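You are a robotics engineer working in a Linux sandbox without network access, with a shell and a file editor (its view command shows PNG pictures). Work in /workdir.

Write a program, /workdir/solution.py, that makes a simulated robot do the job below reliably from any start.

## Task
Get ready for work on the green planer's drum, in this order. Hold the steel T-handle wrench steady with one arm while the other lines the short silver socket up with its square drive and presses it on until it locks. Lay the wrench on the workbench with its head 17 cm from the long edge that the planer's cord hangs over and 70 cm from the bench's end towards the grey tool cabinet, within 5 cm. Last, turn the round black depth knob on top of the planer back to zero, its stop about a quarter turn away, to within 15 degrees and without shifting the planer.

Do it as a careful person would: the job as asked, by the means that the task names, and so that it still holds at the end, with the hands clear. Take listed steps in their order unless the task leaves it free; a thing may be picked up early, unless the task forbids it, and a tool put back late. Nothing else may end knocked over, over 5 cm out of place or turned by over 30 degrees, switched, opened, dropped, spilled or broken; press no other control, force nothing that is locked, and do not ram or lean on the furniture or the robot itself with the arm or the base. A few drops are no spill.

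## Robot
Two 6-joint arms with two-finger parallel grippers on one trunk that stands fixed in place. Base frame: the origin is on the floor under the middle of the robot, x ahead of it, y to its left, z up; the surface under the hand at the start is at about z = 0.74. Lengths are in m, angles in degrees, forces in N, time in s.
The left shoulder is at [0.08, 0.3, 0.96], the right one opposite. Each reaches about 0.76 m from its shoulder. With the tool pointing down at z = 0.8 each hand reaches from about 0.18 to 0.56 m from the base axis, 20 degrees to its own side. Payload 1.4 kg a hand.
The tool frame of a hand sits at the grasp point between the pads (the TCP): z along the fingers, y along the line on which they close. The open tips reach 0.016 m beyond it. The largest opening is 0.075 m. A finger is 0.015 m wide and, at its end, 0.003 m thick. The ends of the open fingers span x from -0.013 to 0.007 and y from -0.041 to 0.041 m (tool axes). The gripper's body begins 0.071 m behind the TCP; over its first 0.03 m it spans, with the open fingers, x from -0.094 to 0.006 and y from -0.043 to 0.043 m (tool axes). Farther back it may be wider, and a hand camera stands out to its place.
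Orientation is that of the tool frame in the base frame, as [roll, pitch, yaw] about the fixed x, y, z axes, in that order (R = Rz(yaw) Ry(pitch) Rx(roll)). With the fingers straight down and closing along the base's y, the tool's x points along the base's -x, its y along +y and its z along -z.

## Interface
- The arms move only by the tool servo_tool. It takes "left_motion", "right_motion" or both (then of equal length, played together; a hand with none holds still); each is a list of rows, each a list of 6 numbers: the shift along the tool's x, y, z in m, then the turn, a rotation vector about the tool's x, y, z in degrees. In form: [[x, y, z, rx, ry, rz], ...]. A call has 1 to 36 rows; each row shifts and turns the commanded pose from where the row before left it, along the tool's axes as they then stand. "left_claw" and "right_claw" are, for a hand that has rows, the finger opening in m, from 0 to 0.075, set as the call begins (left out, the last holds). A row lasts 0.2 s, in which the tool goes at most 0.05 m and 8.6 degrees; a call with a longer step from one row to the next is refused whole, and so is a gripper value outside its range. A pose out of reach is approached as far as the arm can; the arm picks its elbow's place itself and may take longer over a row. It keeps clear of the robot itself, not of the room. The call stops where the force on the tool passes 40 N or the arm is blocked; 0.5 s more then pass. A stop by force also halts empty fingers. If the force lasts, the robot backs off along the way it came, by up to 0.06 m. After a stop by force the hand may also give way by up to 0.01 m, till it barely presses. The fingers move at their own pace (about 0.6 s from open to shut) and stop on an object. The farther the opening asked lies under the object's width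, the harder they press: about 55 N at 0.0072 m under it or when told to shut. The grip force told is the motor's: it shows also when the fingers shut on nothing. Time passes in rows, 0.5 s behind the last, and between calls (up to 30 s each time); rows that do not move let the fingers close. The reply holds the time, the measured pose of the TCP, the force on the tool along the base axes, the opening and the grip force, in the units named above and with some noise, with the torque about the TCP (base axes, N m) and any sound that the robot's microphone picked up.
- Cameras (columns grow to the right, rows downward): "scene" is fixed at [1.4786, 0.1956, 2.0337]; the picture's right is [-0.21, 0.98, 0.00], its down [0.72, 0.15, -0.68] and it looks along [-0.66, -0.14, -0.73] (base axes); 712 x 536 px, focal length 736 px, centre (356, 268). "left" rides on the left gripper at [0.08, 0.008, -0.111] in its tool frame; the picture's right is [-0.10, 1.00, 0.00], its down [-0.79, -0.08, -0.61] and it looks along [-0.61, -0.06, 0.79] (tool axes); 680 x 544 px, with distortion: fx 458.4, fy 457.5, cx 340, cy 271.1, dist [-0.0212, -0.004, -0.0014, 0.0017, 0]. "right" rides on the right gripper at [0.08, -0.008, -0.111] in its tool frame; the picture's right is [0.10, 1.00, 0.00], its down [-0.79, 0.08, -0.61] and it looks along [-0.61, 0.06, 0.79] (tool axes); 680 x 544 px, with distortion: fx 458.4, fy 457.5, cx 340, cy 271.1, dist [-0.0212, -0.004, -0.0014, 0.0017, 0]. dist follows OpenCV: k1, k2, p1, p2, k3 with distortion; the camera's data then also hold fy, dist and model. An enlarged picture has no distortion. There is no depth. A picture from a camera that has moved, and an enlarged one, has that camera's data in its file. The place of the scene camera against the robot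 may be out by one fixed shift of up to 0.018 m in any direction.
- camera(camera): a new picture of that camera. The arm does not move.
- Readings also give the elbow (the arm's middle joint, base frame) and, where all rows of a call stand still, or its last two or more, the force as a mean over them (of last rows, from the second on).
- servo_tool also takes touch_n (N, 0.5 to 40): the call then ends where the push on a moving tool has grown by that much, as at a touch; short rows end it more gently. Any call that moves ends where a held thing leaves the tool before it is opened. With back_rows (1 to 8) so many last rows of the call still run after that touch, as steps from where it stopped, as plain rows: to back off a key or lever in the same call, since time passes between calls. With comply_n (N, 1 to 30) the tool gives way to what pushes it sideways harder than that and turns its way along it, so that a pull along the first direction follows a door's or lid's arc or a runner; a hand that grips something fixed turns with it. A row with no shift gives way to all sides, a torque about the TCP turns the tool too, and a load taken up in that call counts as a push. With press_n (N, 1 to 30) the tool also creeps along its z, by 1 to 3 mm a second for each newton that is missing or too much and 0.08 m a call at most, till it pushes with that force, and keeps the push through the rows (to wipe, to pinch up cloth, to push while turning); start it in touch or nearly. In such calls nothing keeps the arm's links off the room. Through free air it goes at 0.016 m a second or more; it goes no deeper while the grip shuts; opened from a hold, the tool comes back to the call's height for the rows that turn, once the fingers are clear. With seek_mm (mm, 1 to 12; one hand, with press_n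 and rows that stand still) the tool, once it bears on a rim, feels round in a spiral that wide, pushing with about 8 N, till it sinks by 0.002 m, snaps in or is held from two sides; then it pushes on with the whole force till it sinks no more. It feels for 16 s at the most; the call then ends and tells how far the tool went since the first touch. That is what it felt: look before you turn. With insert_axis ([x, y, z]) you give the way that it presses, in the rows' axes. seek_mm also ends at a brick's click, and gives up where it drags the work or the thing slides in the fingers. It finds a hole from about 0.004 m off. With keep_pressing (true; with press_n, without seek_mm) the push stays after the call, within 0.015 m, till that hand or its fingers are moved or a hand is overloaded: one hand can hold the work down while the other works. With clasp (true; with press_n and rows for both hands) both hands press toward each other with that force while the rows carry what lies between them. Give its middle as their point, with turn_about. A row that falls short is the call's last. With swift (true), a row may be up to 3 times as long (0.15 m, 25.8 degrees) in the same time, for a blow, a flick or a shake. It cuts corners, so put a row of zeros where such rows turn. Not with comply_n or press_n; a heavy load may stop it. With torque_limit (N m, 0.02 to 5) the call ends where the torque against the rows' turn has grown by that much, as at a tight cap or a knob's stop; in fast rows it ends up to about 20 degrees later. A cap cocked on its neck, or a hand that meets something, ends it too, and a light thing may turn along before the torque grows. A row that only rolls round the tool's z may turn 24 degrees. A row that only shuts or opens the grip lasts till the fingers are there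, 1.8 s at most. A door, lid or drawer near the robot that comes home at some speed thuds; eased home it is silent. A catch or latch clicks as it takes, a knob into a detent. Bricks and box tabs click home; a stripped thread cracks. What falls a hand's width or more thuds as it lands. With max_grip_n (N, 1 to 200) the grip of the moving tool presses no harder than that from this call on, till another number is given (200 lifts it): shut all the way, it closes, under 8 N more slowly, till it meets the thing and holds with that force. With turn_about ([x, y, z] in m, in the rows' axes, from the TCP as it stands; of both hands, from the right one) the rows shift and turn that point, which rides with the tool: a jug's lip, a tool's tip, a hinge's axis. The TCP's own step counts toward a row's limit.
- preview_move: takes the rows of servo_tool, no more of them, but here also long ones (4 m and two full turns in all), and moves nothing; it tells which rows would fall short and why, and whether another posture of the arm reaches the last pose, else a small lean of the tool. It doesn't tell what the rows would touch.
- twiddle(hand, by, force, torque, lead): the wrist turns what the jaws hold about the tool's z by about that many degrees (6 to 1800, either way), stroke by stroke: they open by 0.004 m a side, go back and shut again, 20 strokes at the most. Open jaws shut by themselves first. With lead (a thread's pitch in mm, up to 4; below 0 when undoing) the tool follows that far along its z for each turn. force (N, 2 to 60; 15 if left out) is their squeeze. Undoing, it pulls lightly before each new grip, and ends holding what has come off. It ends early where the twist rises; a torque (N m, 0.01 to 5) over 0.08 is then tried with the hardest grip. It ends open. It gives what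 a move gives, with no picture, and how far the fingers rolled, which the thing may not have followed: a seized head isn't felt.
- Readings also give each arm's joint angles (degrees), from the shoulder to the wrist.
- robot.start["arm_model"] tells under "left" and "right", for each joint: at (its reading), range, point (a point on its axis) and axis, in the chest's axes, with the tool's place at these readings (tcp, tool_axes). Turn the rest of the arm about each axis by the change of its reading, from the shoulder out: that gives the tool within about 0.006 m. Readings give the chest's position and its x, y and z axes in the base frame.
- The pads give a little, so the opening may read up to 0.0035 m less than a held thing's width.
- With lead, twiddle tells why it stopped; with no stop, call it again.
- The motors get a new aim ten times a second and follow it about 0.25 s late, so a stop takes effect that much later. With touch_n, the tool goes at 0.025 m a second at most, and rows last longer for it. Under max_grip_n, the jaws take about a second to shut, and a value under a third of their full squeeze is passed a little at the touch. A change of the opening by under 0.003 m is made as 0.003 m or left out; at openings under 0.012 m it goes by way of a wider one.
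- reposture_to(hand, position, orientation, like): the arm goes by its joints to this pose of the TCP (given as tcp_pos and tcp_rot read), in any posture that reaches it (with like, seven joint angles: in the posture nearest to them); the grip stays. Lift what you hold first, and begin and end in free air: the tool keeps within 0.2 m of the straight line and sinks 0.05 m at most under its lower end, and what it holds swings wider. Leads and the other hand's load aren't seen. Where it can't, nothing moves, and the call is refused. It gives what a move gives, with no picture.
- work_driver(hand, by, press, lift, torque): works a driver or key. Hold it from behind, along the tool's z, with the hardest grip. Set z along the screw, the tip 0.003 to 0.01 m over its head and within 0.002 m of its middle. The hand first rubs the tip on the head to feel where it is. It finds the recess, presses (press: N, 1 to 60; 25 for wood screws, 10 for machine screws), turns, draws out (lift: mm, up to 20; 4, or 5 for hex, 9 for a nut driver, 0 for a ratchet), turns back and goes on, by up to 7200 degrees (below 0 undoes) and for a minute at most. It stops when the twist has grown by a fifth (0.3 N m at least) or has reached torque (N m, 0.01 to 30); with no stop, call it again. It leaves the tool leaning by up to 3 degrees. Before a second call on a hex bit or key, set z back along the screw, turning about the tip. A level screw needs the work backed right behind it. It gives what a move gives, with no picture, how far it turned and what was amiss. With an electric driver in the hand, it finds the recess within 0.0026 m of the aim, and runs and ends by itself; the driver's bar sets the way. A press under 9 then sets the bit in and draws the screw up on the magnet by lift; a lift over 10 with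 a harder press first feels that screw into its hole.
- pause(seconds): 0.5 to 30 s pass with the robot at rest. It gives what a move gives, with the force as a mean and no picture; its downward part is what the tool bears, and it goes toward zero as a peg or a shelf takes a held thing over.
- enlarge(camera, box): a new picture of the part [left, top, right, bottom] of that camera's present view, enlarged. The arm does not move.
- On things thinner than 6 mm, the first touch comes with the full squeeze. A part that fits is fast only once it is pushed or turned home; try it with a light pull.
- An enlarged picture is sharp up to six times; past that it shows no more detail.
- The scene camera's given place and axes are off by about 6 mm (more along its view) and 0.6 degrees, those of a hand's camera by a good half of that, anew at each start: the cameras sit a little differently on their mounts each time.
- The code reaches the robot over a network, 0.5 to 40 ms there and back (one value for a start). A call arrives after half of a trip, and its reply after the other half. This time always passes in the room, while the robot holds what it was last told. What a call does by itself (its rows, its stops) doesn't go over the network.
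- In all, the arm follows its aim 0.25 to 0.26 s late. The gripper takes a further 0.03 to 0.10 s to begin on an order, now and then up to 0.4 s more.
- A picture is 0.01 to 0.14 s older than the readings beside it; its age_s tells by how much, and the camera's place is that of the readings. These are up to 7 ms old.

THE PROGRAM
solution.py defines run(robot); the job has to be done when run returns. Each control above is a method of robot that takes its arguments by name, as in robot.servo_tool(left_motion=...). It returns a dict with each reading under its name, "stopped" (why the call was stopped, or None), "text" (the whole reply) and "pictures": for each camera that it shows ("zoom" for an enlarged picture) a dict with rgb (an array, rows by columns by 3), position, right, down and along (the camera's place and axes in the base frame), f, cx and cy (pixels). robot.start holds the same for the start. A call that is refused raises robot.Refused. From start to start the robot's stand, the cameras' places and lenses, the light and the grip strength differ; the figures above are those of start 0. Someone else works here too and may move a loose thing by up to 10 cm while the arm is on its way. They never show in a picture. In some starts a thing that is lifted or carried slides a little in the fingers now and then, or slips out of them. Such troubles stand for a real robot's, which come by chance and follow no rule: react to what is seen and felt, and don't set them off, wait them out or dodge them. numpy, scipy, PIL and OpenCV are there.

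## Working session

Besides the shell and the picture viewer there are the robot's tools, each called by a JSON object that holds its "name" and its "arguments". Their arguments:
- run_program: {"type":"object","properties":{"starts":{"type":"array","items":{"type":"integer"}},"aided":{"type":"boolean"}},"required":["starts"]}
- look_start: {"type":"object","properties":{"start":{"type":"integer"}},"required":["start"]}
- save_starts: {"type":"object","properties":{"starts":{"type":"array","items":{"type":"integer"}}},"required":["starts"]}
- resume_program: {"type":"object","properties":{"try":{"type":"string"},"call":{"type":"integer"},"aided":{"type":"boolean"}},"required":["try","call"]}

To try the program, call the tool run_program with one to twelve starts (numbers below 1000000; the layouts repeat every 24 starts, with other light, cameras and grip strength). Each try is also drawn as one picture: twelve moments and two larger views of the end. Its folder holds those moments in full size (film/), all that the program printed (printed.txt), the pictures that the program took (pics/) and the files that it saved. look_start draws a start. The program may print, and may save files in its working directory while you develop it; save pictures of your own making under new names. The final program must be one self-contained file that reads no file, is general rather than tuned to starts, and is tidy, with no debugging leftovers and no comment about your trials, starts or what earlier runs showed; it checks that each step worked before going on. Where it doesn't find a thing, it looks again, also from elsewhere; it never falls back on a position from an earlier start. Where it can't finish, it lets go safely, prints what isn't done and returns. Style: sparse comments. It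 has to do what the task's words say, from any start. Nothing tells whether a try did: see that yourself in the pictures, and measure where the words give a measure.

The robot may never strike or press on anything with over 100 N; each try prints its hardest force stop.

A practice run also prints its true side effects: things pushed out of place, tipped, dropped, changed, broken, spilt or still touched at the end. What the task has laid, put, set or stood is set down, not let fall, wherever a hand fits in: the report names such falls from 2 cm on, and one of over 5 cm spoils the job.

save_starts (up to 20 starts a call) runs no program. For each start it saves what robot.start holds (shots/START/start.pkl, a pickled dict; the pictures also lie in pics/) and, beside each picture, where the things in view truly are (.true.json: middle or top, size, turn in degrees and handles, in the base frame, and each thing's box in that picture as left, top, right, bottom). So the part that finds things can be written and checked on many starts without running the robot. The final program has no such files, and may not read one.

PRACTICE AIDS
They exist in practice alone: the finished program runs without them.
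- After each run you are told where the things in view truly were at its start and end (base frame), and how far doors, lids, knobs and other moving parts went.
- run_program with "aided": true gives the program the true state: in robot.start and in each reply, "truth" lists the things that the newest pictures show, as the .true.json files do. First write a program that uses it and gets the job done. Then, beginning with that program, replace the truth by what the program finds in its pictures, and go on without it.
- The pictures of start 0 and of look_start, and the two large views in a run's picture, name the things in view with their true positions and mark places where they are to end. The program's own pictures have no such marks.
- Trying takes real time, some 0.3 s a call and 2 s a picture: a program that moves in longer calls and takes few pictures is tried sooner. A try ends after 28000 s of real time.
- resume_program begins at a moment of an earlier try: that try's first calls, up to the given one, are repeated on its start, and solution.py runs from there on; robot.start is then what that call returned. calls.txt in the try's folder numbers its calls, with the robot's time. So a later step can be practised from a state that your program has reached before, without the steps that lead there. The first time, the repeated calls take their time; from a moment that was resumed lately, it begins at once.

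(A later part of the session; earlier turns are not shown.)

View /workdir/view/b.png

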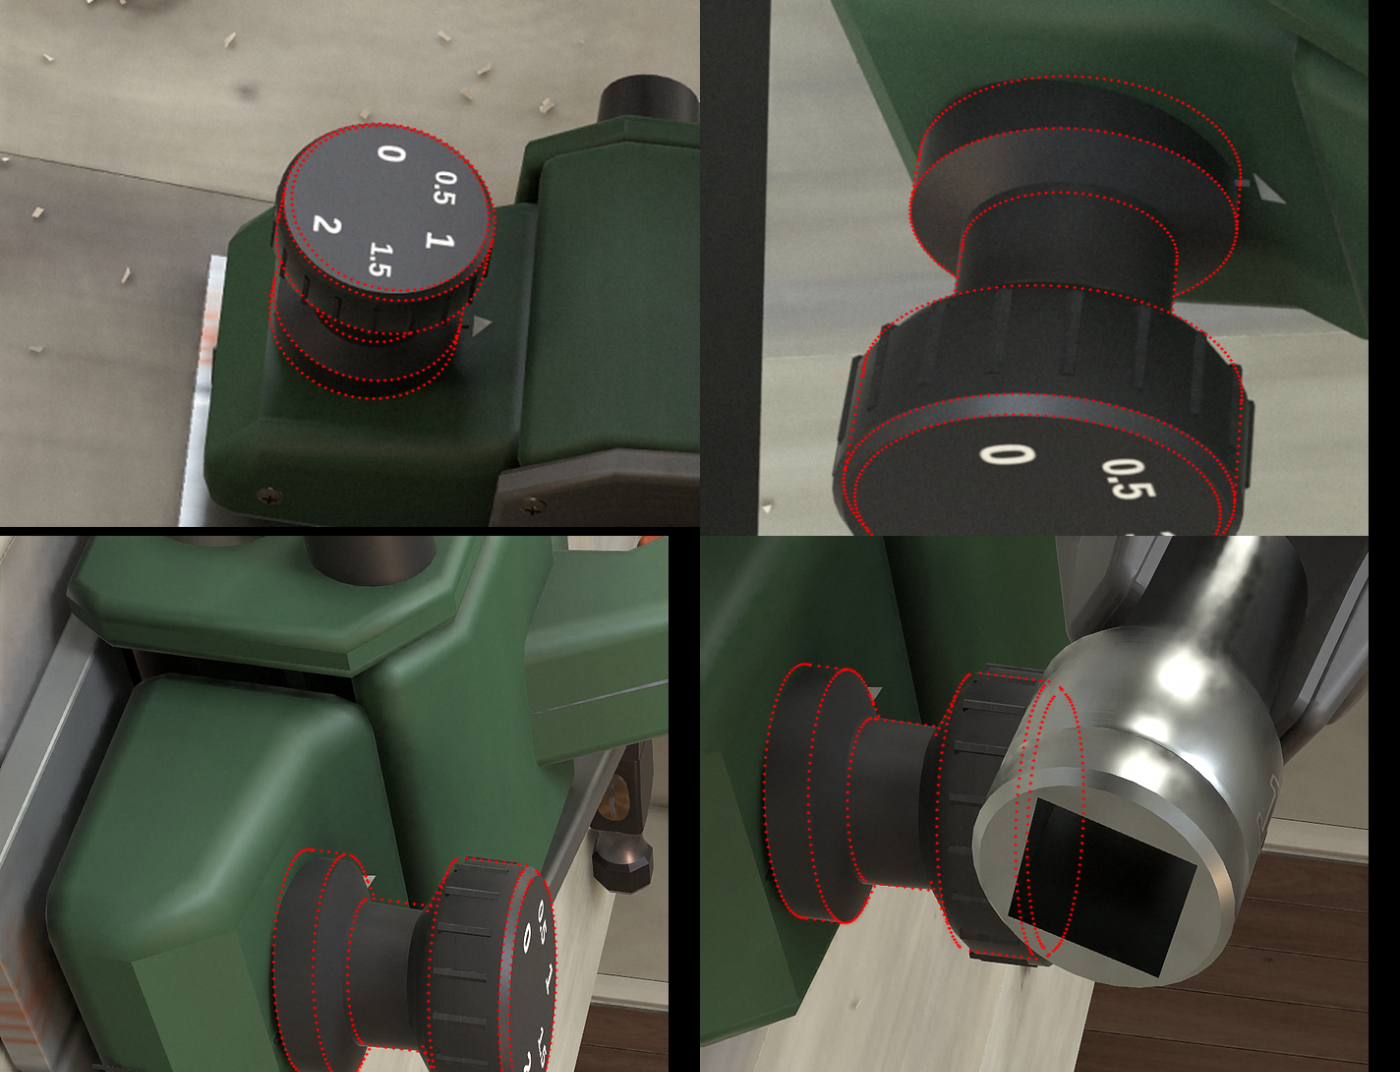

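```bash
cd /workdir; ls; wc -l src/*.py *.py; cat src/a_geom.py; cat src/b_body.py
```

```text
__pycache__
cal.py
chk.py
dev.py
g1.py
g2.py
g3.py
g4.py
g5.py
g6.py
g7.py
j1.py
k1.py
k2.py
k3.py
mk.sh
mont.py
pics
runs
shots
solution.py
src
start0
view
  124 src/a_geom.py
   91 src/b_body.py
  260 src/c_vision.py
   25 src/d_shapes.py
   33 src/dev_log.py
   55 src/x_exp1.py
   43 src/x_main.py
   65 src/x_res.py
   50 cal.py
   15 chk.py
   35 dev.py
   26 g1.py
   42 g2.py
   48 g3.py
   34 g4.py
   25 g5.py
   12 g6.py
   14 g7.py
   15 j1.py
   17 k1.py
   16 k2.py
   23 k3.py
   13 mont.py
  696 solution.py
 1777 total
import cv2
import numpy as np
from scipy.ndimage import gaussian_filter1d, maximum_filter, uniform_filter1d
from scipy.spatial import ConvexHull
from scipy.spatial.transform import Rotation

X, Y, Z = np.eye(3)
RAD = np.pi / 180
SIDE = {"left": 1, "right": -1}
OTHER = {"left": "right", "right": "left"}


# ---------------------------------------------------------------- geometry

def unit(v):
    v = np.asarray(v, float)
    return v / (np.linalg.norm(v, axis=-1, keepdims=True) + 1e-12)


def pose(R=np.eye(3), p=(0, 0, 0)):
    T = np.eye(4)
    T[:3, :3], T[:3, 3] = R, p
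    return T


def shift(*p):
    return pose(p=p if len(p) == 3 else p[0])


def turn(axis, degrees):
    return pose(cv2.Rodrigues(unit(axis) * degrees * RAD)[0])


def inv(T):
    return pose(T[:3, :3].T, -T[:3, :3].T @ T[:3, 3])


def apply(T, points):
    return np.asarray(points, float) @ T[:3, :3].T + T[:3, 3]


def frame(p, z, x):
    z = unit(z)
    x = unit(x - z * (x @ z))
    return pose(np.c_[x, np.cross(z, x), z], p)


def rotvec(T):
    return Rotation.from_matrix(T[:3, :3]).as_rotvec() / RAD


def twist(T):
    """Shift in m and rotation vector in degrees."""
    return np.r_[T[:3, 3], rotvec(T)]


def untwist(v):
    return pose(cv2.Rodrigues(np.asarray(v[3:6], float) * RAD)[0], v[:3])


def gap(A, B):
    v = twist(inv(A) @ B)
    return np.linalg.norm(v[:3]), np.linalg.norm(v[3:])


def blend(A, B, t):
    return A @ untwist(t * twist(inv(A) @ B))


def wrap(angle, period=360):
    return (angle + period / 2) % period - period / 2


def heading(v):
    return np.arctan2(v[1], v[0]) / RAD


def level(degrees):
    return np.array([np.cos(degrees * RAD), np.sin(degrees * RAD), 0])


# ---------------------------------------------------------------- arm kinematics

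UPPER, FORE, FORE_BEND, LINK = 0.264, 0.2523, 13.75, 0.074
WRIST_TO_TCP = np.array([0.0442, 0, 0.1665])
Q_LOW = np.array([-148, -88, 20, -88, -88, -118])
Q_HIGH = np.array([148, 118, 175, 88, 88, 118])


def arm_root(hand):
    return np.array([0.06, 0.3 * SIDE[hand], 0.96])


def arm_chain(hand, q):
    """Tool pose, and the places of shoulder, elbow and both wrist joints."""
    out = level(q[0])
    joints = [arm_root(hand) + 0.02 * out]
    pitch = q[1] + q[2] + q[3]
    for length, a in ((UPPER, q[1]), (FORE, q[1] + q[2] - FORE_BEND), (LINK, pitch)):
        joints.append(joints[-1] + length * (np.sin(a * RAD) * out + np.cos(a * RAD) * Z))
    T = shift(joints[-1]) @ turn(Z, q[0]) @ turn(Y, pitch) @ turn(X, q[4]) @ turn(Z, q[5])
    return T @ shift(WRIST_TO_TCP), np.array(joints)


def joints_for(hand, T):
    """Joint angles for a tool pose, and the degrees left to the nearest limit."""
    w = apply(T, -WRIST_TO_TCP) - arm_root(hand)
    yaw = heading(w)
    M = turn(Z, -yaw)[:3, :3] @ T[:3, :3]
    pitch = np.arctan2(M[0, 2], M[2, 2]) % (2 * np.pi)
    r = np.hypot(w[0], w[1]) - 0.02 - LINK * np.sin(pitch)
    h = w[2] - LINK * np.cos(pitch)
    span = np.hypot(r, h)
    bend = np.arccos(np.clip((span ** 2 - UPPER ** 2 - FORE ** 2) / (2 * UPPER * FORE), -1, 1))
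    lift = np.arctan2(r, h) - np.arctan2(FORE * np.sin(bend), UPPER + FORE * np.cos(bend))
    q = np.array([0, lift, bend, pitch - lift - bend, -np.arcsin(np.clip(M[1, 2], -1, 1)),
                  np.arctan2(M[1, 0], M[1, 1])]) / RAD + [yaw, 0, FORE_BEND, -FORE_BEND, 0, 0]
    spare = min((q - Q_LOW).min(), (Q_HIGH - q).min()) - 1000 * max(0, span - UPPER - FORE)
    return q, spare


def tool_pose(reply, hand):
    R = Rotation.from_euler("xyz", reply[hand + "_tcp_rot"], degrees=True).as_matrix()
    return pose(R, reply[hand + "_tcp_pos"])


# ---------------------------------------------------------------- moving

STIFFNESS = np.array([80, 80, 80, 20, 20, 10]) * RAD    # N m per degree
STICTION = np.array([0.18, 0.5, 0.4, 0.7, 0.35, 0.4])   # degrees by which a joint trails its aim
OPEN = 0.075


class Trouble(Exception):
    pass


def jacobian(hand, q):
    T = arm_chain(hand, q)[0]
    moved = [arm_chain(hand, q + 0.01 * e)[0] for e in np.eye(6)]
    return np.array([np.r_[(U - T)[:3, 3] / RAD, rotvec(U @ inv(T))] for U in moved]).T / 0.01


class Body:
    """Both arms; keeps the commanded poses, since the soft joints come to rest off them."""

    def __init__(self, robot):
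        self.robot, self.reply = robot, robot.start
        self.aim = {h: self.tool(h) for h in SIDE}
        self.trend = {h: np.zeros(6) for h in SIDE}

    def tool(self, hand):
        return tool_pose(self.reply, hand)

    def joints(self, hand):
        return joints_for(hand, self.tool(hand))[0]

    def width(self, hand):
        return self.reply[hand + "_grip_width"]

    def force(self, hand):
        return np.array(self.reply.get(hand + "_mean force", self.reply[hand + "_force"]))

    def play(self, paths, **options):
        """Runs the hands through equally long lists of poses; False if that was cut short."""
        count = len(next(iter(paths.values())))
        for i in range(0, count, 36):
            rows = {}
            for hand, path in paths.items():
                part = [self.aim[hand]] + list(path[i:i + 36])
                rows[hand + "_motion"] = [twist(inv(a) @ b).tolist() for a, b in zip(part, part[1:])]
                step = joints_for(hand, part[-1])[0] - joints_for(hand, part[max(0, len(part) - 5)])[0]
                self.trend[hand] = np.where(abs(step) > 1e-3, np.sign(step), self.trend[hand])
                self.aim[hand] = part[-1]
            self.reply = self.robot.servo_tool(**rows, **options)
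            if self.reply["stopped"]:
                print("stopped:", self.reply["stopped"])
                for hand in paths:
                    self.aim[hand] = self.tool(hand)
                return False
        return True

    def route(self, hand, goal, speed=1.0, straight=True):
        start = self.aim[hand]
        q0, q1 = joints_for(hand, start)[0], joints_for(hand, goal)[0]

        def along(t):
            return blend(start, goal, t) if straight else arm_chain(hand, q0 + t * (q1 - q0))[0]

        probe = [along(t) for t in np.linspace(0, 1, 13)]
        worst = np.max([gap(a, b) for a, b in zip(probe, probe[1:])], axis=0) * 12
        n = int(1.5 * max(worst[0] / 0.04, worst[1] / 8) / speed) + 1
        t = np.arange(1, n + 1) / n
        return [along(s) for s in t * t * (3 - 2 * t)]

    def move(self, hand, goal, speed=1.0, straight=True, **options):
        return self.play({hand: self.route(hand, goal, speed, straight)}, **options)

    def settle(self, hand, goal, tolerance=0.001, tries=5):
        """Nudges the aim, joint by joint, until the readings are at the goal."""
        wanted = joints_for(hand, goal)[0]
        for _ in range(tries):
            distance, angle = gap(self.tool(hand), goal)
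            if distance < tolerance and angle < 1000 * tolerance:
                return True
            error = wanted - self.joints(hand)
            error[abs(error) < [0.03, 0.03, 0.04, 0.1, 0.08, 0.2]] = 0
            step = error + np.sign(error) * STICTION * np.where(error * self.trend[hand] < 0, 1.2, 0)
            if not self.move(hand, arm_chain(hand, joints_for(hand, self.aim[hand])[0] + step)[0]):
                break
        return False

    def claw(self, hand, opening, force=200, rows=4):
        self.play({hand: [self.aim[hand]] * rows}, max_grip_n=force, **{hand + "_claw": opening})
        return self.width(hand)
```

```bash
cd /workdir; cat src/c_vision.py; cat src/d_shapes.py; cat cal.py; cat g7.py; cat dev.py
```

```text
# ---------------------------------------------------------------- edge models

MM = 0.001


def hull(points):
    return np.unique(ConvexHull(points).equations.round(6), axis=0)


def moved_hull(T, planes):
    normals = planes[:, :3] @ T[:3, :3].T
    return np.c_[normals, planes[:, 3] - normals @ T[:3, 3]]


def hidden(points, eye, hulls):
    out = np.zeros(len(points), bool)
    for planes in hulls:
        depth = -(points @ planes[:, :3].T + planes[:, 3] + 0.00008)
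        rate = (eye - points) @ planes[:, :3].T
        t = depth / np.where(abs(rate) < 1e-12, 1e-12, rate)
        enter = np.where(rate < 0, t, 0).max(1)
        out |= np.maximum(enter, 0) < np.minimum(np.where(rate >= 0, t, 1).min(1), 1)
    return out


class Shape:
    """Outline and crease edges of a rigid thing. Sizes are given in mm."""

    def __init__(self):
        self.cones, self.rings, self.lines, self.fillets, self.hulls = [], [], [], [], []

    def lathe(self, profile, rims=(), T=np.eye(4), sides=True):
        """A convex body of revolution from (z, radius) pairs."""
        profile = np.array(profile) * MM
        self.cones += [(T, a, b) for a, b in zip(profile, profile[1:]) if sides]
        self.rings += [(T, z * MM, r * MM) for z, r in rims]
        a = np.arange(32) * np.pi / 16
        self.hulls.append(hull(apply(T, [(r * np.cos(t), r * np.sin(t), z) for z, r in profile for t in a])))
        return self

    def line(self, a, b):
        self.lines.append((np.array(a) * MM, np.array(b) * MM))
        return self

    def polygon(self, sides, across, z, start=0):
        r = across / 2 / np.cos(np.pi / sides)
        corners = [r * level(start + (i + 0.5) * 360 / sides) + z * Z for i in range(sides + 1)]
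        for a, b in zip(corners, corners[1:]):
            self.line(a, b)
        return self

    def peg(self, across, z0, z1, rounding):
        """A square peg with rounded edges."""
        h, r, corners = (across / 2 - rounding) * MM, rounding * MM, []
        for a in range(0, 360, 90):
            u, v = level(a), level(a + 90)
            foot, tip = h * (u + v) + z0 * MM * Z, h * (u + v) + (z1 * MM - r) * Z
            self.fillets += [(foot, tip, u, v, r), (tip - 2 * h * v, tip, u, Z, r)]
            corners += [foot + r * u, foot + r * v, tip + r * u, tip + r * v, tip + r * Z]
        self.hulls.append(hull(corners))
        return self.polygon(4, across, z0)

    def edges(self, eye, spacing, covers=()):
        """Points and directions along the edges that show from the eye."""
        points, tangents, lines = [], [], list(self.lines)
        for T, (z0, r0), (z1, r1) in self.cones:
            c = (eye - T[:3, 3]) @ T[:3, :3]
            k = (r0 + (r1 - r0) / (z1 - z0) * (c[2] - z0)) / np.hypot(c[0], c[1])
            if abs(k) < 0.95:
                for side in (-1, 1):
                    u = level(heading(c) + side * np.arccos(k) / RAD)
                    lines.append(apply(T, [r0 * u + z0 * Z, r1 * u + z1 * Z]))
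        for a, b, u, v, r in self.fillets:
            n = unit(np.cross(b - a, eye - a))
            n = n * np.sign(n @ (u + v)) if (n @ u) * (n @ v) > 0 else unit(u + v)
            lines.append((a + r * n, b + r * n))
        for a, b in lines:
            n = int(np.linalg.norm(b - a) / spacing + 0.3)
            points.append(a + (b - a) * ((np.arange(n) + 0.5) / max(n, 1))[:, None])
            tangents.append(np.tile(unit(b - a), (n, 1)))
        for T, z, r in self.rings:
            a = np.linspace(0, 2 * np.pi, max(12, int(2 * np.pi * r / spacing)), endpoint=False)
            points.append(apply(T, np.c_[r * np.cos(a), r * np.sin(a), 0 * a + z]))
            tangents.append(np.c_[-np.sin(a), np.cos(a), 0 * a] @ T[:3, :3].T)
        points, tangents = np.vstack(points), np.vstack(tangents)
        facing = np.linalg.norm(np.cross(tangents, unit(eye - points)), axis=1)
        keep = ~hidden(points, eye, self.hulls + list(covers)) & (facing > 0.3)
        return points[keep], tangents[keep]


# ---------------------------------------------------------------- pictures and model fitting

BINS = 12


class View:
    """An undistorted picture with its camera's pose."""

    def __init__(self, picture, correction=np.eye(4)):
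        self.f, self.centre = picture["f"], np.array([picture["cx"], picture["cy"]]) - 0.5
        self.T = frame(picture["position"], picture["along"], np.array(picture["right"])) @ correction
        self.rgb = np.ascontiguousarray(picture["rgb"], np.uint8)
        self.size = np.array(self.rgb.shape[1::-1])
        mix = np.array([[0.3, 0.55, 0.15], [0.6, -0.6, 0], [0.3, 0.3, -0.6]], np.float32)
        self.tones = cv2.transform(22 * np.sqrt(self.rgb.astype(np.float32) + 8), mix)
        self.covers, self.blurred, self.maps = [], {}, {}

    def project(self, points):
        c = (np.asarray(points) - self.T[:3, 3]) @ self.T[:3, :3]
        return self.f * c[..., :2] / np.maximum(c[..., 2:], 1e-3) + self.centre

    def ray(self, pixel):
        return self.T[:3, :3] @ unit(np.r_[(np.asarray(pixel) - self.centre) / self.f, 1])

    def on_level(self, pixel, z):
        ray = self.ray(pixel)
        return self.T[:3, 3] + ray * (z - self.T[2, 3]) / ray[2]

    def holds(self, pixels, border=0):
        return np.all((pixels > border) & (pixels < self.size - 1 - border), axis=-1)

    def sample(self, image, pixels):
        p = np.asarray(pixels, np.float32)
        flat = p.reshape(len(p), -1, 2)
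        out = cv2.remap(image, flat[..., 0], flat[..., 1], cv2.INTER_LINEAR, borderMode=cv2.BORDER_REPLICATE)
        return out.reshape(p.shape[:-1] + image.shape[2:])

    def smooth(self, step):
        """The picture at a coarser scale, and the slope that its grain alone makes."""
        if step not in self.blurred:
            image = cv2.GaussianBlur(self.tones, (0, 0), 0.7 * step)
            slope = np.linalg.norm(image[::3, 2 * step::3] - image[::3, :-2 * step:3], axis=2) / 2
            self.blurred[step] = image, np.percentile(slope, 35) + 0.15
        return self.blurred[step]

    def strength(self, pixels, normals, reach, step, length):
        """How clearly an edge runs across each normal, from -reach to reach steps along it."""
        image, grain = self.smooth(step)
        along = normals[:, ::-1] * [1, -1]
        across = np.arange(-reach - 5, reach + 6) * step
        grid = (pixels[:, None, None] + across[:, None, None] * normals[:, None, None]
                + np.linspace(-0.5, 0.5, 7)[:, None] * length * along[:, None, None])
        line = self.sample(image, grid).mean(2)
        slope = np.linalg.norm(line[:, 2:] - line[:, :-2], axis=2) / 2
        peak = np.maximum(slope - uniform_filter1d(slope, 9, axis=1) - 0.3 * grain, 0)
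        top = maximum_filter(peak, (1, 5))
        return (peak / (top + 1.5 * grain))[:, 4:-4]

    def directions(self, step):
        """Maps, one for each direction, of how near an edge is."""
        if step not in self.maps:
            image, grain = self.smooth(step)
            small = image[::step, ::step]
            gx, gy = (cv2.Sobel(small, cv2.CV_32F, a, 1 - a) / 8 for a in (1, 0))
            xx, yy, xy = (gx * gx).sum(2), (gy * gy).sum(2), (gx * gy).sum(2)
            slope = np.sqrt(xx + yy)
            peak = np.maximum(slope - 0.9 * cv2.blur(slope, (5, 5)) - 0.3 * grain, 0)
            peak = peak / (peak + 1.5 * grain)
            angle = np.arctan2(2 * xy, xx - yy) / 2 / RAD
            maps = []
            for i in range(BINS):
                m = peak * np.exp(-(wrap(angle - i * 180 / BINS, 180) / 16) ** 2)
                m = cv2.GaussianBlur(cv2.dilate(m.astype(np.float32), np.ones((3, 3))), (0, 0), 0.8)
                maps.append(m - 0.6 * cv2.blur(m, (21, 21)))
            self.maps[step] = np.array(maps)
        return self.maps[step]

    def outline(self, shape, T, spacing):
        """Edge points of a shape at pose T: in its frame, in the picture, and their normals there."""
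        back = inv(T)
        eye = apply(back, self.T[:3, 3])
        pitch = spacing * np.linalg.norm(eye) / self.f
        points, tangents = shape.edges(eye, pitch, [moved_hull(back, c) for c in self.covers])
        pixels = self.project(apply(T, points))
        along = unit(self.project(apply(T, points + 1e-4 * tangents)) - pixels)
        return points, pixels, along[:, ::-1] * [1, -1]


def scan(view, shape, poses, reach, step, spacing, count, upright=False):
    """Slides each pose across the picture by up to reach (m); gives the best matches with their scores."""
    maps, found = view.directions(step), []
    for T in poses:
        centre = view.project(T[:3, 3])
        distance = np.linalg.norm(T[:3, 3] - view.T[:3, 3])
        r = int(reach * view.f / distance / step) + 1
        _, pixels, normals = view.outline(shape, T, spacing)
        near = view.holds(pixels, -r * step)
        if near.sum() < 8:
            continue
        total = np.zeros((2 * r + 1, 2 * r + 1), np.float32)
        bins = np.round(np.arctan2(normals[:, 1], normals[:, 0]) * BINS / np.pi).astype(int) % BINS
        for (u, v), b in zip(np.round(pixels[near] / step).astype(int) - r, bins[near]):
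            part = maps[b, max(v, 0):max(v + 2 * r + 1, 0), max(u, 0):max(u + 2 * r + 1, 0)]
            total[max(-v, 0):max(-v, 0) + part.shape[0], max(-u, 0):max(-u, 0) + part.shape[1]] += part
        rows, columns = np.nonzero(total == cv2.dilate(total, np.ones((5, 5))))
        for i in np.argsort(-total[rows, columns])[:3]:
            spot = centre + step * np.array([columns[i] - r, rows[i] - r])
            place = view.on_level(spot, T[2, 3]) if upright else view.T[:3, 3] + distance * view.ray(spot)
            found.append((total[rows[i], columns[i]] / near.sum(), pose(T[:3, :3], place)))
    best = []
    for score, T in sorted(found, key=lambda f: -f[0]):
        apart = [np.abs(view.project(apply(T, 0.015 * np.eye(3))) - view.project(apply(U, 0.015 * np.eye(3)))).max()
                 for _, U in best]
        if min(apart, default=np.inf) > 3 * step:
            best.append((score, T))
        if len(best) == count:
            break
    return best


def edge_terms(view, shape, T, spacing, reach, step):
    """Edge strengths near the shape's outline, and how a small change of pose moves along them."""
    points, pixels, normals = view.outline(shape, T, spacing)
    seen = view.holds(pixels, 3)
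    points, pixels, normals = points[seen], pixels[seen], normals[seen]
    if len(points) < 8:
        return np.zeros((8, 6)), np.zeros((8, 2 * reach + 1)), np.zeros((8, 2))
    c = apply(inv(view.T) @ T, points)
    pull = view.f / c[:, 2:] * np.c_[normals, -(normals * c[:, :2]).sum(1) / c[:, 2]] @ (inv(view.T) @ T)[:3, :3]
    J = np.c_[pull, np.cross(points, pull) * RAD] / step
    return J, view.strength(pixels, normals, reach, step, spacing), pixels


class Fit:
    def __init__(self, T, score, information):
        self.T, self.score, self.information = T, score, information


def refine(view, shape, T, prior, spread, spacing=14, steps=(3, 2, 1)):
    """Pulls a pose onto the picture's edges. spread: the prior's deviation along and about the shape's axes."""
    rng, spread = np.random.default_rng(0), np.asarray(spread, float)
    for step in steps:
        J, strength, _ = edge_terms(view, shape, T, spacing, 7, step)
        offset = twist(inv(prior) @ T)
        root = np.linalg.cholesky(np.linalg.inv(J.T @ J / len(J) / 1.2 ** 2 + np.diag(spread ** -2)))
        best, rows = np.zeros(6), np.arange(len(J))
        for size, blur in ((1.0, 1.0), (0.6, 0.8), (0.35, 0.6), (0.2, 0.5), (0.1, 0.5)):
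            table = np.pad(gaussian_filter1d(strength, blur, axis=1), ((0, 0), (1, 2)))
            trials = best + np.r_[np.zeros((1, 6)), size * rng.standard_normal((400, 6)) @ root.T]
            at = np.clip(trials @ J.T + 8, 0, 16)
            i = at.astype(int)
            value = (table[rows, i] * (i + 1 - at) + table[rows, i + 1] * (at - i)).mean(1)
            value -= 0.004 * (((offset + trials) / spread) ** 2).sum(1)
            best = trials[np.argsort(-value)[:6]].mean(0)
        T = T @ untwist(best)
    for _ in range(4):
        J, strength, _ = edge_terms(view, shape, T, spacing, 3, steps[-1])
        rows = np.arange(len(J))
        i = 1 + (strength * np.exp(-np.arange(-3, 4) ** 2 / 10))[:, 1:-1].argmax(1)
        a, b, c = (strength[rows, i + k] for k in (-1, 0, 1))
        miss = i - 3 + np.clip((c - a) / (2 * np.maximum(2 * b - a - c, 1e-3)), -1, 1)
        weight = b ** 2 / (1 + (miss / 0.8) ** 2)
        information = (J.T * weight) @ J
        offset = twist(inv(prior) @ T)
        T = T @ untwist(np.linalg.solve(information + np.diag(spread ** -2),
                                        (J.T * weight) @ miss - offset / spread ** 2))
    score = np.mean(b * np.exp(-miss ** 2 / 2)) - 0.004 * ((offset / spread) ** 2).sum()
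    return Fit(T, score, information)


# ---------------------------------------------------------------- the things

SHOULDER, TIP = 0.016, 0.031        # along the drive, from the bar's axis


def socket_shape(mouth=False, held=False):
    """Origin in the square mouth, z towards the hex end."""
    rims = [(0, 10.1), (1, 11)] + ([(6.2, 11)] if mouth else [(7.2, 11)])
    s = Shape().lathe([(0, 10.1), (1, 11), (19.6, 11), (24, 7.8)], rims)
    s.lathe([(24, 7.8), (44.1, 7.8), (44.8, 7.2)], [(44.1, 7.8), (44.8, 7.2)], sides=not held)
    return s.polygon(4, 13.2, 0)


def wrench_shape(held=False, length=50):
    """Origin in the middle of the head, x along the bar, z along the drive."""
    s = Shape().lathe([(-18, 10), (-17, 11), (14, 11), (16, 9.3)], [(-18, 10), (-17, 11), (16, 9.3)], sides=not held)
    s.peg(12.6, 16, 31, 0.7).polygon(4, 9, -18).lathe([(-length, 6.4), (length, 6.4)], T=turn(Y, 90))
    a = np.linspace(0, 2 * np.pi, 13)
    for side in (-1, 1):
        seam = 1.01 * np.c_[side * np.sqrt(11 ** 2 - (6.4 * np.cos(a)) ** 2), 6.4 * np.cos(a), 6.4 * np.sin(a)]
        for p, q in zip(seam, seam[1:]):
            s.line(p, q)
    return s
exec(open('dev.py').read())
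cv2.setNumThreads(1)
from scipy.spatial import cKDTree
from scipy.optimize import least_squares
def measure(v,shape,T,reach=4,step=1,spacing=6):
    _,px,n=v.outline(shape,T,spacing); k=v.holds(px,4); px,n=px[k],n[k]
    s=v.strength(px,n,reach,step,spacing); rows=np.arange(len(px))
    i=1+(s*np.exp(-np.arange(-reach,reach+1)**2/(reach**2)))[:,1:-1].argmax(1)
    a,b,c=(s[rows,i+k] for k in(-1,0,1)); miss=i-reach+np.clip((c-a)/(2*np.maximum(2*b-a-c,1e-3)),-1,1)
    k=b>0.3
    return (px+n*miss[:,None]*step)[k],n[k],b[k]
def resid(v,shape,T,M):
    _,px,n=v.outline(shape,T,3)
    key=lambda p,n:np.c_[p,8*(n[:,0]**2-n[:,1]**2),16*n[:,0]*n[:,1]]
    d,j=cKDTree(key(px,n)).query(key(M[0],M[1]))
    return ((M[0]-px[j])*n[j]).sum(1)*np.sign((n[j]*M[1]).sum(1))*M[2]
def bundle(D,make,P,free,rounds=(3,2,1,1,1),prior=0.5):
    """D: list of dict(v,T,kind); make(P,kind)->shape"""
    P0=dict(P)
    for step in rounds:
        for it in range(2):
            S={k:make(P,k) for k in {d['kind'] for d in D}}
            SP=[{k:make(dict(P,**{f:P[f]+0.02}),k) for k in S} for f in free]
            H=np.eye(len(free))/prior**2*0.25; g=-np.array([P[f]-P0[f] for f in free])/prior**2*0.25; keep=[]
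            for d in D:
                v,T=d['v'],d['T']
                M=measure(v,S[d['kind']],T,3,step)
                r=resid(v,S[d['kind']],T,M)
                h=np.array([2e-5]*3+[.05]*3)
                A=np.array([(resid(v,S[d['kind']],T@untwist(e*h),M)-r) for e in np.eye(6)]).T
                B=np.array([(resid(v,s[d['kind']],T,M)-r)/0.02 for s in SP]).T
                bad=(abs(A).max(1)>1.5)|(abs(B).max(1)*0.02>1.0)
                w=(~bad)/(1+(r/(0.6*step))**2)
                Haa=(A.T*w)@A+np.diag((h/([.003]*3+[3]*3))**2); Hab=(A.T*w)@B; ga=-(A.T*w)@r
                K=np.linalg.solve(Haa,np.c_[Hab,ga])
                H+=(B.T*w)@B-Hab.T@K[:,:-1]; g+=-(B.T*w)@r-Hab.T@K[:,-1]
                keep.append((K,h)); d['rms']=np.sqrt((w*r*r).sum()/w.sum()); d['n']=len(r)
            dp=np.linalg.solve(H,g)
            for f,x in zip(free,dp): P[f]=round(float(P[f]+x),3)
            for d,(K,h) in zip(D,keep): d['T']=d['T']@untwist((K[:,-1]-K[:,:-1]@dp)*h)
        print({f:P[f] for f in free},np.round([d['rms'] for d in D],2),flush=True)
    print('sd',dict(zip(free,np.sqrt(np.diag(np.linalg.inv(H))).round(2).tolist())))
    return P
def search(v,shape,T0,reach,turns,scales,spread,k=4,n=14):
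    eye=v.T[:3,3]
    poses=[pose((T0@t)[:3,:3],eye+s*(T0[:3,3]-eye)) for t in turns for s in scales]
    c=scan(v,shape,poses,reach,k,3*k,n)
    return max([refine(v,shape,T,pose(T0[:3,:3],T[:3,3]),spread,steps=(k,2,1),spacing=3*k) for s,T in c],key=lambda f:f.score)
def tilts(a,b=None,c=(0,)):
    return [turn(X,x)@turn(Y,y)@turn(Z,z) for x in a for y in (b or a) for z in c]
exec(open('cal.py').read())
def knob(P,kind):
    g=type('g',(),P)
    s=Shape().lathe([(-g.zc,g.rn),(-g.zr,g.R),(-g.cz,g.R),(0,g.R-g.c)],[(0,g.R-g.c),(-g.cz,g.R),(-g.zr,g.R)])
    s.lathe([(-g.zn,g.rn),(-g.zc,g.rn)],[(-g.zn,g.rn)])
    s.lathe([(-g.zb,g.rb),(-g.zd,g.rb),(-g.zn,g.rn)],[(-g.zd,g.rb),(-g.zb,g.rb)])
    return s
P=dict(R=22,c=1.5,cz=1.5,zr=14,zc=19,rn=13,zn=31,zd=35,rb=20,zb=42)
D=[]
for f,k in (('004_start0/pics/003',3),('004_start0/pics/005',6),('008_start0/pics/124',4),('007_start0/pics/122',6)):
    v=View(pic(f'runs/{f}_zoom.png'))
    fit=search(v,knob(P,0),shift(.633,.222,.83),0.05 if k>3 else 0.02,tilts((-4,0,4)),(.94,1,1.06),[.01]*3+[3,3,.01],k)
    print(fit.score,tw(fit.T)); D.append(dict(v=v,T=fit.T,kind=0))
sheet([draw(d['v'],[(knob(P,0),d['T'])]) for d in D],2,out='view/b.png',width=1400)
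import json,pickle,sys,time,glob,os
from PIL import Image
for f in ('a_geom','b_body','c_vision','d_shapes'):
    if os.path.exists(f'/workdir/src/{f}.py'): exec(open(f'/workdir/src/{f}.py').read())
np.set_printoptions(precision=2,suppress=True,linewidth=170)
def pic(path):
    p=json.load(open(path[:-4]+'.json')); p={k:(np.array(v) if isinstance(v,list) else v) for k,v in p.items()}
    p['rgb']=np.array(Image.open(path).convert('RGB')); return p
def draw(view,items,scale=1,crop=None,text=''):
    im=cv2.resize(view.rgb,None,fx=scale,fy=scale,interpolation=cv2.INTER_CUBIC)
    for k,(shape,T) in enumerate(items):
        _,px,n=view.outline(shape,T,7/scale)
        for p in px: cv2.circle(im,tuple((((p+.5)*scale-.5)*8).round().clip(-1e6,1e6).astype(int).tolist()),7,[(255,0,0),(0,255,0),(0,100,255),(255,0,255)][k%4],-1,cv2.LINE_AA,3)
    if crop: im=im[int(crop[1]*scale):int(crop[3]*scale),int(crop[0]*scale):int(crop[2]*scale)].copy()
    cv2.putText(im,text,(4,18),0,0.6,(255,0,255),2)
    return im
def sheet(ims,cols,out='view/a.png',width=1800):
    h=max(i.shape[0] for i in ims); w=max(i.shape[1] for i in ims); rows=-(-len(ims)//cols)
    W=np.zeros((h*rows,w*cols,3),np.uint8)
    for k,i in enumerate(ims): W[k//cols*h:k//cols*h+i.shape[0],k%cols*w:k%cols*w+i.shape[1]]=i
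    if W.shape[1]>width: W=cv2.resize(W,None,fx=width/W.shape[1],fy=width/W.shape[1],interpolation=cv2.INTER_AREA)
    Image.fromarray(W).save(out)
def tw(T): return (twist(T)*[1e3,1e3,1e3,1,1,1]).round(2)
def pictures_of(run):
    """(file, log index, reply with latest readings and truth) for each picture taken"""
    log=pickle.load(open(f'runs/{run}/log.pkl','rb'))
    files=sorted((f for f in glob.glob(f'runs/{run}/pics/*.png') if not os.path.basename(f).startswith('000')),key=lambda f:int(os.path.basename(f).split('_')[0]))
    out=[];state={};truth={}
    for i,(n,kw,o) in enumerate(log):
        if 'left_tcp_pos' in o: state=o
        truth=dict(truth,**{t['name']:t for t in o.get('truth') or []})
        if n in('camera','enlarge'): out.append([None,i,kw['camera'],state,truth])
    files=files[len(files)-len(out):]
    for o,f in zip(out,files): o[0]=f
    return out
```

```bash
cd /workdir; cat src/dev_log.py src/x_exp1.py src/x_res.py src/x_main.py mk.sh; ls runs
```

```text
import pickle
np.set_printoptions(precision=4, suppress=True, linewidth=170)


class Logged:
    """Development wrapper: records every call."""
    def __init__(self, robot):
        self.r, self.Refused, self.start = robot, robot.Refused, robot.start
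        self.log = [("start", {}, self.slim(robot.start))]
        self.truth = {}
        self.note(robot.start)

    def note(self, out):
        for t in out.get("truth") or []:
            self.truth[t["name"]] = t

    def slim(self, out):
        o = dict(out)
        o["pictures"] = {k: {a: b for a, b in p.items() if a != "rgb"} for k, p in out.get("pictures", {}).items()}
        return o

    def __getattr__(self, name):
        def call(**kw):
            out = getattr(self.r, name)(**kw)
            self.note(out)
            self.log.append((name, kw, self.slim(out)))
            return out
        return call

    def save(self):
        pickle.dump(self.log, open("log.pkl", "wb"))


def zoom(b, cam, Xw, half):
    if cam == 'scene':
        p = b.robot.start['pictures']['scene']
    else:
        p = b.robot.start['pictures'][cam]
        C = b.tool(cam) @ inv(tool_pose(b.robot.start, cam)) @ pose(np.c_[p['right'], p['down'], p['along']], p['position']) if False else None
        C = b.tool(cam) @ MOUNT[cam]
        p = dict(p, position=C[:3, 3], right=C[:3, 0], down=C[:3, 1], along=C[:3, 2])
    d = np.array(Xw) - p['position']
    u, v = p['cx'] + p['f'] * (d @ p['right']) / (d @ p['along']), p['cy'] + p['f'] * (d @ p['down']) / (d @ p['along'])
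    H, W = p['rgb'].shape[:2]
    u = np.clip(u, half, W - half); v = np.clip(v, half * .8, H - half * .8)
    return b.robot.enlarge(camera=cam, box=[int(u - half), int(v - half * .8), int(u + half), int(v + half * .8)])

MOUNT = {h: frame([0.08, 0.008 * s, -0.111], [-0.6098, -0.0639, 0.79] * np.array([1, s, 1]), np.array([-0.1 * s, 0.995, 0])) for h, s in SIDE.items()}


def slant(p, az, phi):
    return shift(np.array(p)) @ turn(Z, az) @ turn(Y, 180 - phi)


def tr(b, *names):
    b.reply = b.robot.pause(seconds=0.5)
    for n in names:
        t = b.robot.truth[n]
        print('   truth', n, {k: t[k] for k in ('centre', 'yaw', 'tilt', 'axis', 'now') if k in t})


def run(robot):
    robot = Logged(robot)
    try:
        main(robot)
    finally:
        robot.save()
SOCK, HEAD, BAR = 'ten millimetre socket', 'sliding t-handle', 't-handle bar'


def resumed(robot, logs):
    b = Body(robot)
    aim = None
    for f, upto in logs:
        log = pickle.load(open(f'/workdir/runs/{f}/log.pkl', 'rb'))
        if aim is None:
            aim = {h: tool_pose(log[0][2], h) for h in SIDE}
            robot.start['pictures'] = {k: dict(p, rgb=np.zeros((536, 712) if k == 'scene' else (544, 680))) for k, p in log[0][2]['pictures'].items()}
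        for n, kw, o in log[1:upto + 1]:
            if n == 'servo_tool':
                for h in SIDE:
                    for r in kw.get(h + '_motion', []):
                        aim[h] = aim[h] @ untwist(np.array(r))
    b.aim = aim
    print([gap(aim[h], b.tool(h)) for h in SIDE])
    return b



def look(b, cam, points, margin):
    if cam == 'scene':
        p = b.robot.start['pictures']['scene']
        C = frame(p['position'], p['along'], np.array(p['right']))
    else:
        p = b.robot.start['pictures'][cam]
        C = b.tool(cam) @ MOUNT[cam]
    c = apply(inv(C), points)
    px = p['f'] * c[:, :2] / c[:, 2:] + [p['cx'], p['cy']]
    r = margin * p['f'] / c[:, 2:]
    lo, hi = (px - r).min(0), (px + r).max(0)
    H, W = p['rgb'].shape[:2]
    half = max((hi - lo)[0] / 2, (hi - lo)[1] / 2 * W / H, W / 12) * np.array([1, H / W])
    mid = np.clip((lo + hi) / 2, half, [W, H] - half)
    return View(b.robot.enlarge(camera=cam, box=[int(x) for x in np.r_[mid - half, mid + half].round()])['pictures']['zoom'])


def find(v, shape, T0, reach, turns, spread, k=4):
    c = scan(v, shape, [T0 @ t for t in turns], reach, k, 3 * k, 8)
    return max([refine(v, shape, T, pose(T0[:3, :3], T[:3, 3]), spread, steps=(k, 2, 1), spacing=3 * k) for s, T in c], key=lambda f: f.score)


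def tw(T): return (twist(T) * [1e3, 1e3, 1e3, 1, 1, 1]).round(2)


def dither(b, h, aim, size=2.5, n=20):
    q = joints_for(h, aim)[0]
    b.play({h: [arm_chain(h, q + STICTION * size * np.sin(i * np.pi / 2) * (1 - i / n))[0] for i in range(n + 1)]})


WR, SO = wrench_shape(True), socket_shape(held=True)
GW = turn(Y, 15) @ shift(0, 0, 0.021)
GS = turn(Y, 25) @ shift(0, 0, 0.042) @ turn(X, 180)
TURNS = [turn(Y, a) @ turn(X, c) @ turn(Z, e) for a in (-5, 0, 5) for c in (-5, 0, 5) for e in (-4, 4)]
st = dict(W=np.eye(4), S=GS @ turn(Z, 79 - 90), first=True)


def observe(b, scene=False):
    W0 = b.tool('right') @ GW @ st['W']
    S0 = b.tool('left') @ st['S']
    pts = [apply(W0, [0, 0, 0.0]), apply(S0, [0, 0, 0.04])]
    v = look(b, 'left', pts, 0.02)
    if st['first']:
        fw = find(v, WR, W0, 0.02, TURNS, [.008] * 3 + [4] * 3)
        fs = find(v, SO, S0, 0.015, TURNS[::2], [.005] * 3 + [4, 4, .01])
    else:
        fw = find(v, WR, W0, 0.005, [np.eye(4)], [.004] * 3 + [2] * 3)
        fs = refine(v, SO, S0, S0, [.002] * 3 + [2, 2, .01])
    st.update(W=inv(b.tool('right') @ GW) @ fw.T, S=inv(b.tool('left')) @ fs.T, first=False)
    rel = inv(fw.T) @ fs.T
    rel = rel @ turn(Z, -90 * round(heading(rel[:3, 0]) / 90))
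    print('left ', tw(rel), round(fw.score, 2), round(fs.score, 2), 'S', tw(inv(GS) @ st['S']), 'F', b.force('left'), b.force('right'))
    if scene:
        v = look(b, 'scene', pts, 0.04)
        gw = find(v, WR, fw.T, 0.035, TURNS, [.01] * 3 + [4] * 3, 2)
        S1 = gw.T @ inv(fw.T) @ fs.T
        gs = find(v, SO, S1, 0.004, [np.eye(4)], [.002] * 3 + [3, 3, .01], 2)
        r2 = inv(gw.T) @ gs.T
        print('scene', tw(r2 @ turn(Z, -90 * round(heading(r2[:3, 0]) / 90))), round(gw.score, 2), round(gs.score, 2))
    return fw.T, fw.T @ rel, rel



def main(robot):
    b = resumed(robot, [('006_start0', 86), ('010_start0', 17), ('011_start0', 8)])
    rng = np.random.default_rng(1)
    S_in = GS @ shift(-0.0157, 0, 0.0046) @ turn(Y, 2) @ turn(Z, -11)
    m = apply(b.tool('left') @ S_in, [0, 0, 0.002])
    b.move('left', shift(m) @ turn(Z, -10) @ shift(-m) @ b.aim['left'], speed=0.2)
    b.move('left', shift(-0.004 * level(78)) @ b.aim['left'], speed=0.2)
    dither(b, 'right', b.aim['right'], 2, 12)
    dither(b, 'left', b.aim['left'], 2, 12)
    tr(b, SOCK, HEAD)
    W = frame(apply(b.tool('left') @ S_in, [0, 0, 0]), level(78), level(-12)) @ shift(0, 0, -0.026)
    S_in = inv(b.tool('left')) @ W @ shift(0, 0, 0.026)
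    W_in = inv(b.tool('right')) @ W
    rel = lambda: inv(b.tool('right') @ W_in) @ b.tool('left') @ S_in
    look(b, 'left', [apply(W, [0, 0, 0]), apply(W, [0, 0, 0.065])], 0.018)
    look(b, 'scene', [apply(W, [0, 0, 0.03])], 0.04)
    print(b.force('left'), b.force('right'))
    A0 = shift(0.012 * level(78)) @ b.tool('left')
    b.move('left', A0, speed=0.3)
    dither(b, 'right', b.aim['right'], 2, 12)
    for k in range(3):
        dither(b, 'left', b.aim['left'], 2, 12)
        print('zero', tw(rel()))
        e = twist(rel())[:3] - [0, 0, 0.036]
        b.move('left', shift(-W[:3, :3] @ e) @ b.aim['left'])
    A0 = b.aim['left']
    def circle(A, radii, depths, per=8):
        qs = [joints_for('left', shift(W[:3, :3] @ (np.r_[r * level(360 * i / per)[:2], -d])) @ A)[0] for i, (r, d) in enumerate(zip(radii, depths))]
        v = np.gradient(qs, axis=0)
        qs = qs + STICTION * np.tanh(v / 0.03)
        b.play({'left': [arm_chain('left', q)[0] for q in qs]})
    trials = [(0, 0, 0, .001), (2, 0, 0, .001), (-2, 0, 0, .001), (0, 2, 0, .001), (0, -2, 0, .001)] + [(0, 0, r, .003) for r in (0, 4, 8, 12, -4, -8, -12)]
    trials += [(x, y, 0, .004) for x, y in ((3, 0), (-3, 0), (0, 3), (0, -3), (2, 2), (-2, -2))]
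    for x, y, r, R in trials:
        A = W @ shift(x * MM, y * MM, 0) @ turn(Z, r) @ inv(W) @ A0
        b.move('left', A, speed=0.5)
        dither(b, 'left', A, 2, 12)
        before = tw(rel())
        n = 36
        circle(A, np.linspace(R, 0.0005, n), np.minimum(np.linspace(0, 0.03, n), 0.015))
        print((x, y, r, R), 'before', before[[0, 1, 2, 5]], 'after', tw(rel())[[0, 1, 2, 5]], b.force('left')[1], b.force('right')[1])
        b.move('left', shift(W[:3, :3] @ np.r_[0, 0, 0.006]) @ A, speed=0.3)
cd /workdir; cat src/a_geom.py src/b_body.py src/c_vision.py $(ls src/d_shapes.py 2>/dev/null) src/dev_log.py src/x_exp1.py src/x_res.py src/x_main.py > solution.py; python -m py_compile solution.py
002_start1
004_start0
005_start0
006_start0
007_start0
008_start0
009_start0
010_start0
011_start0
012_start0
013_start0
```

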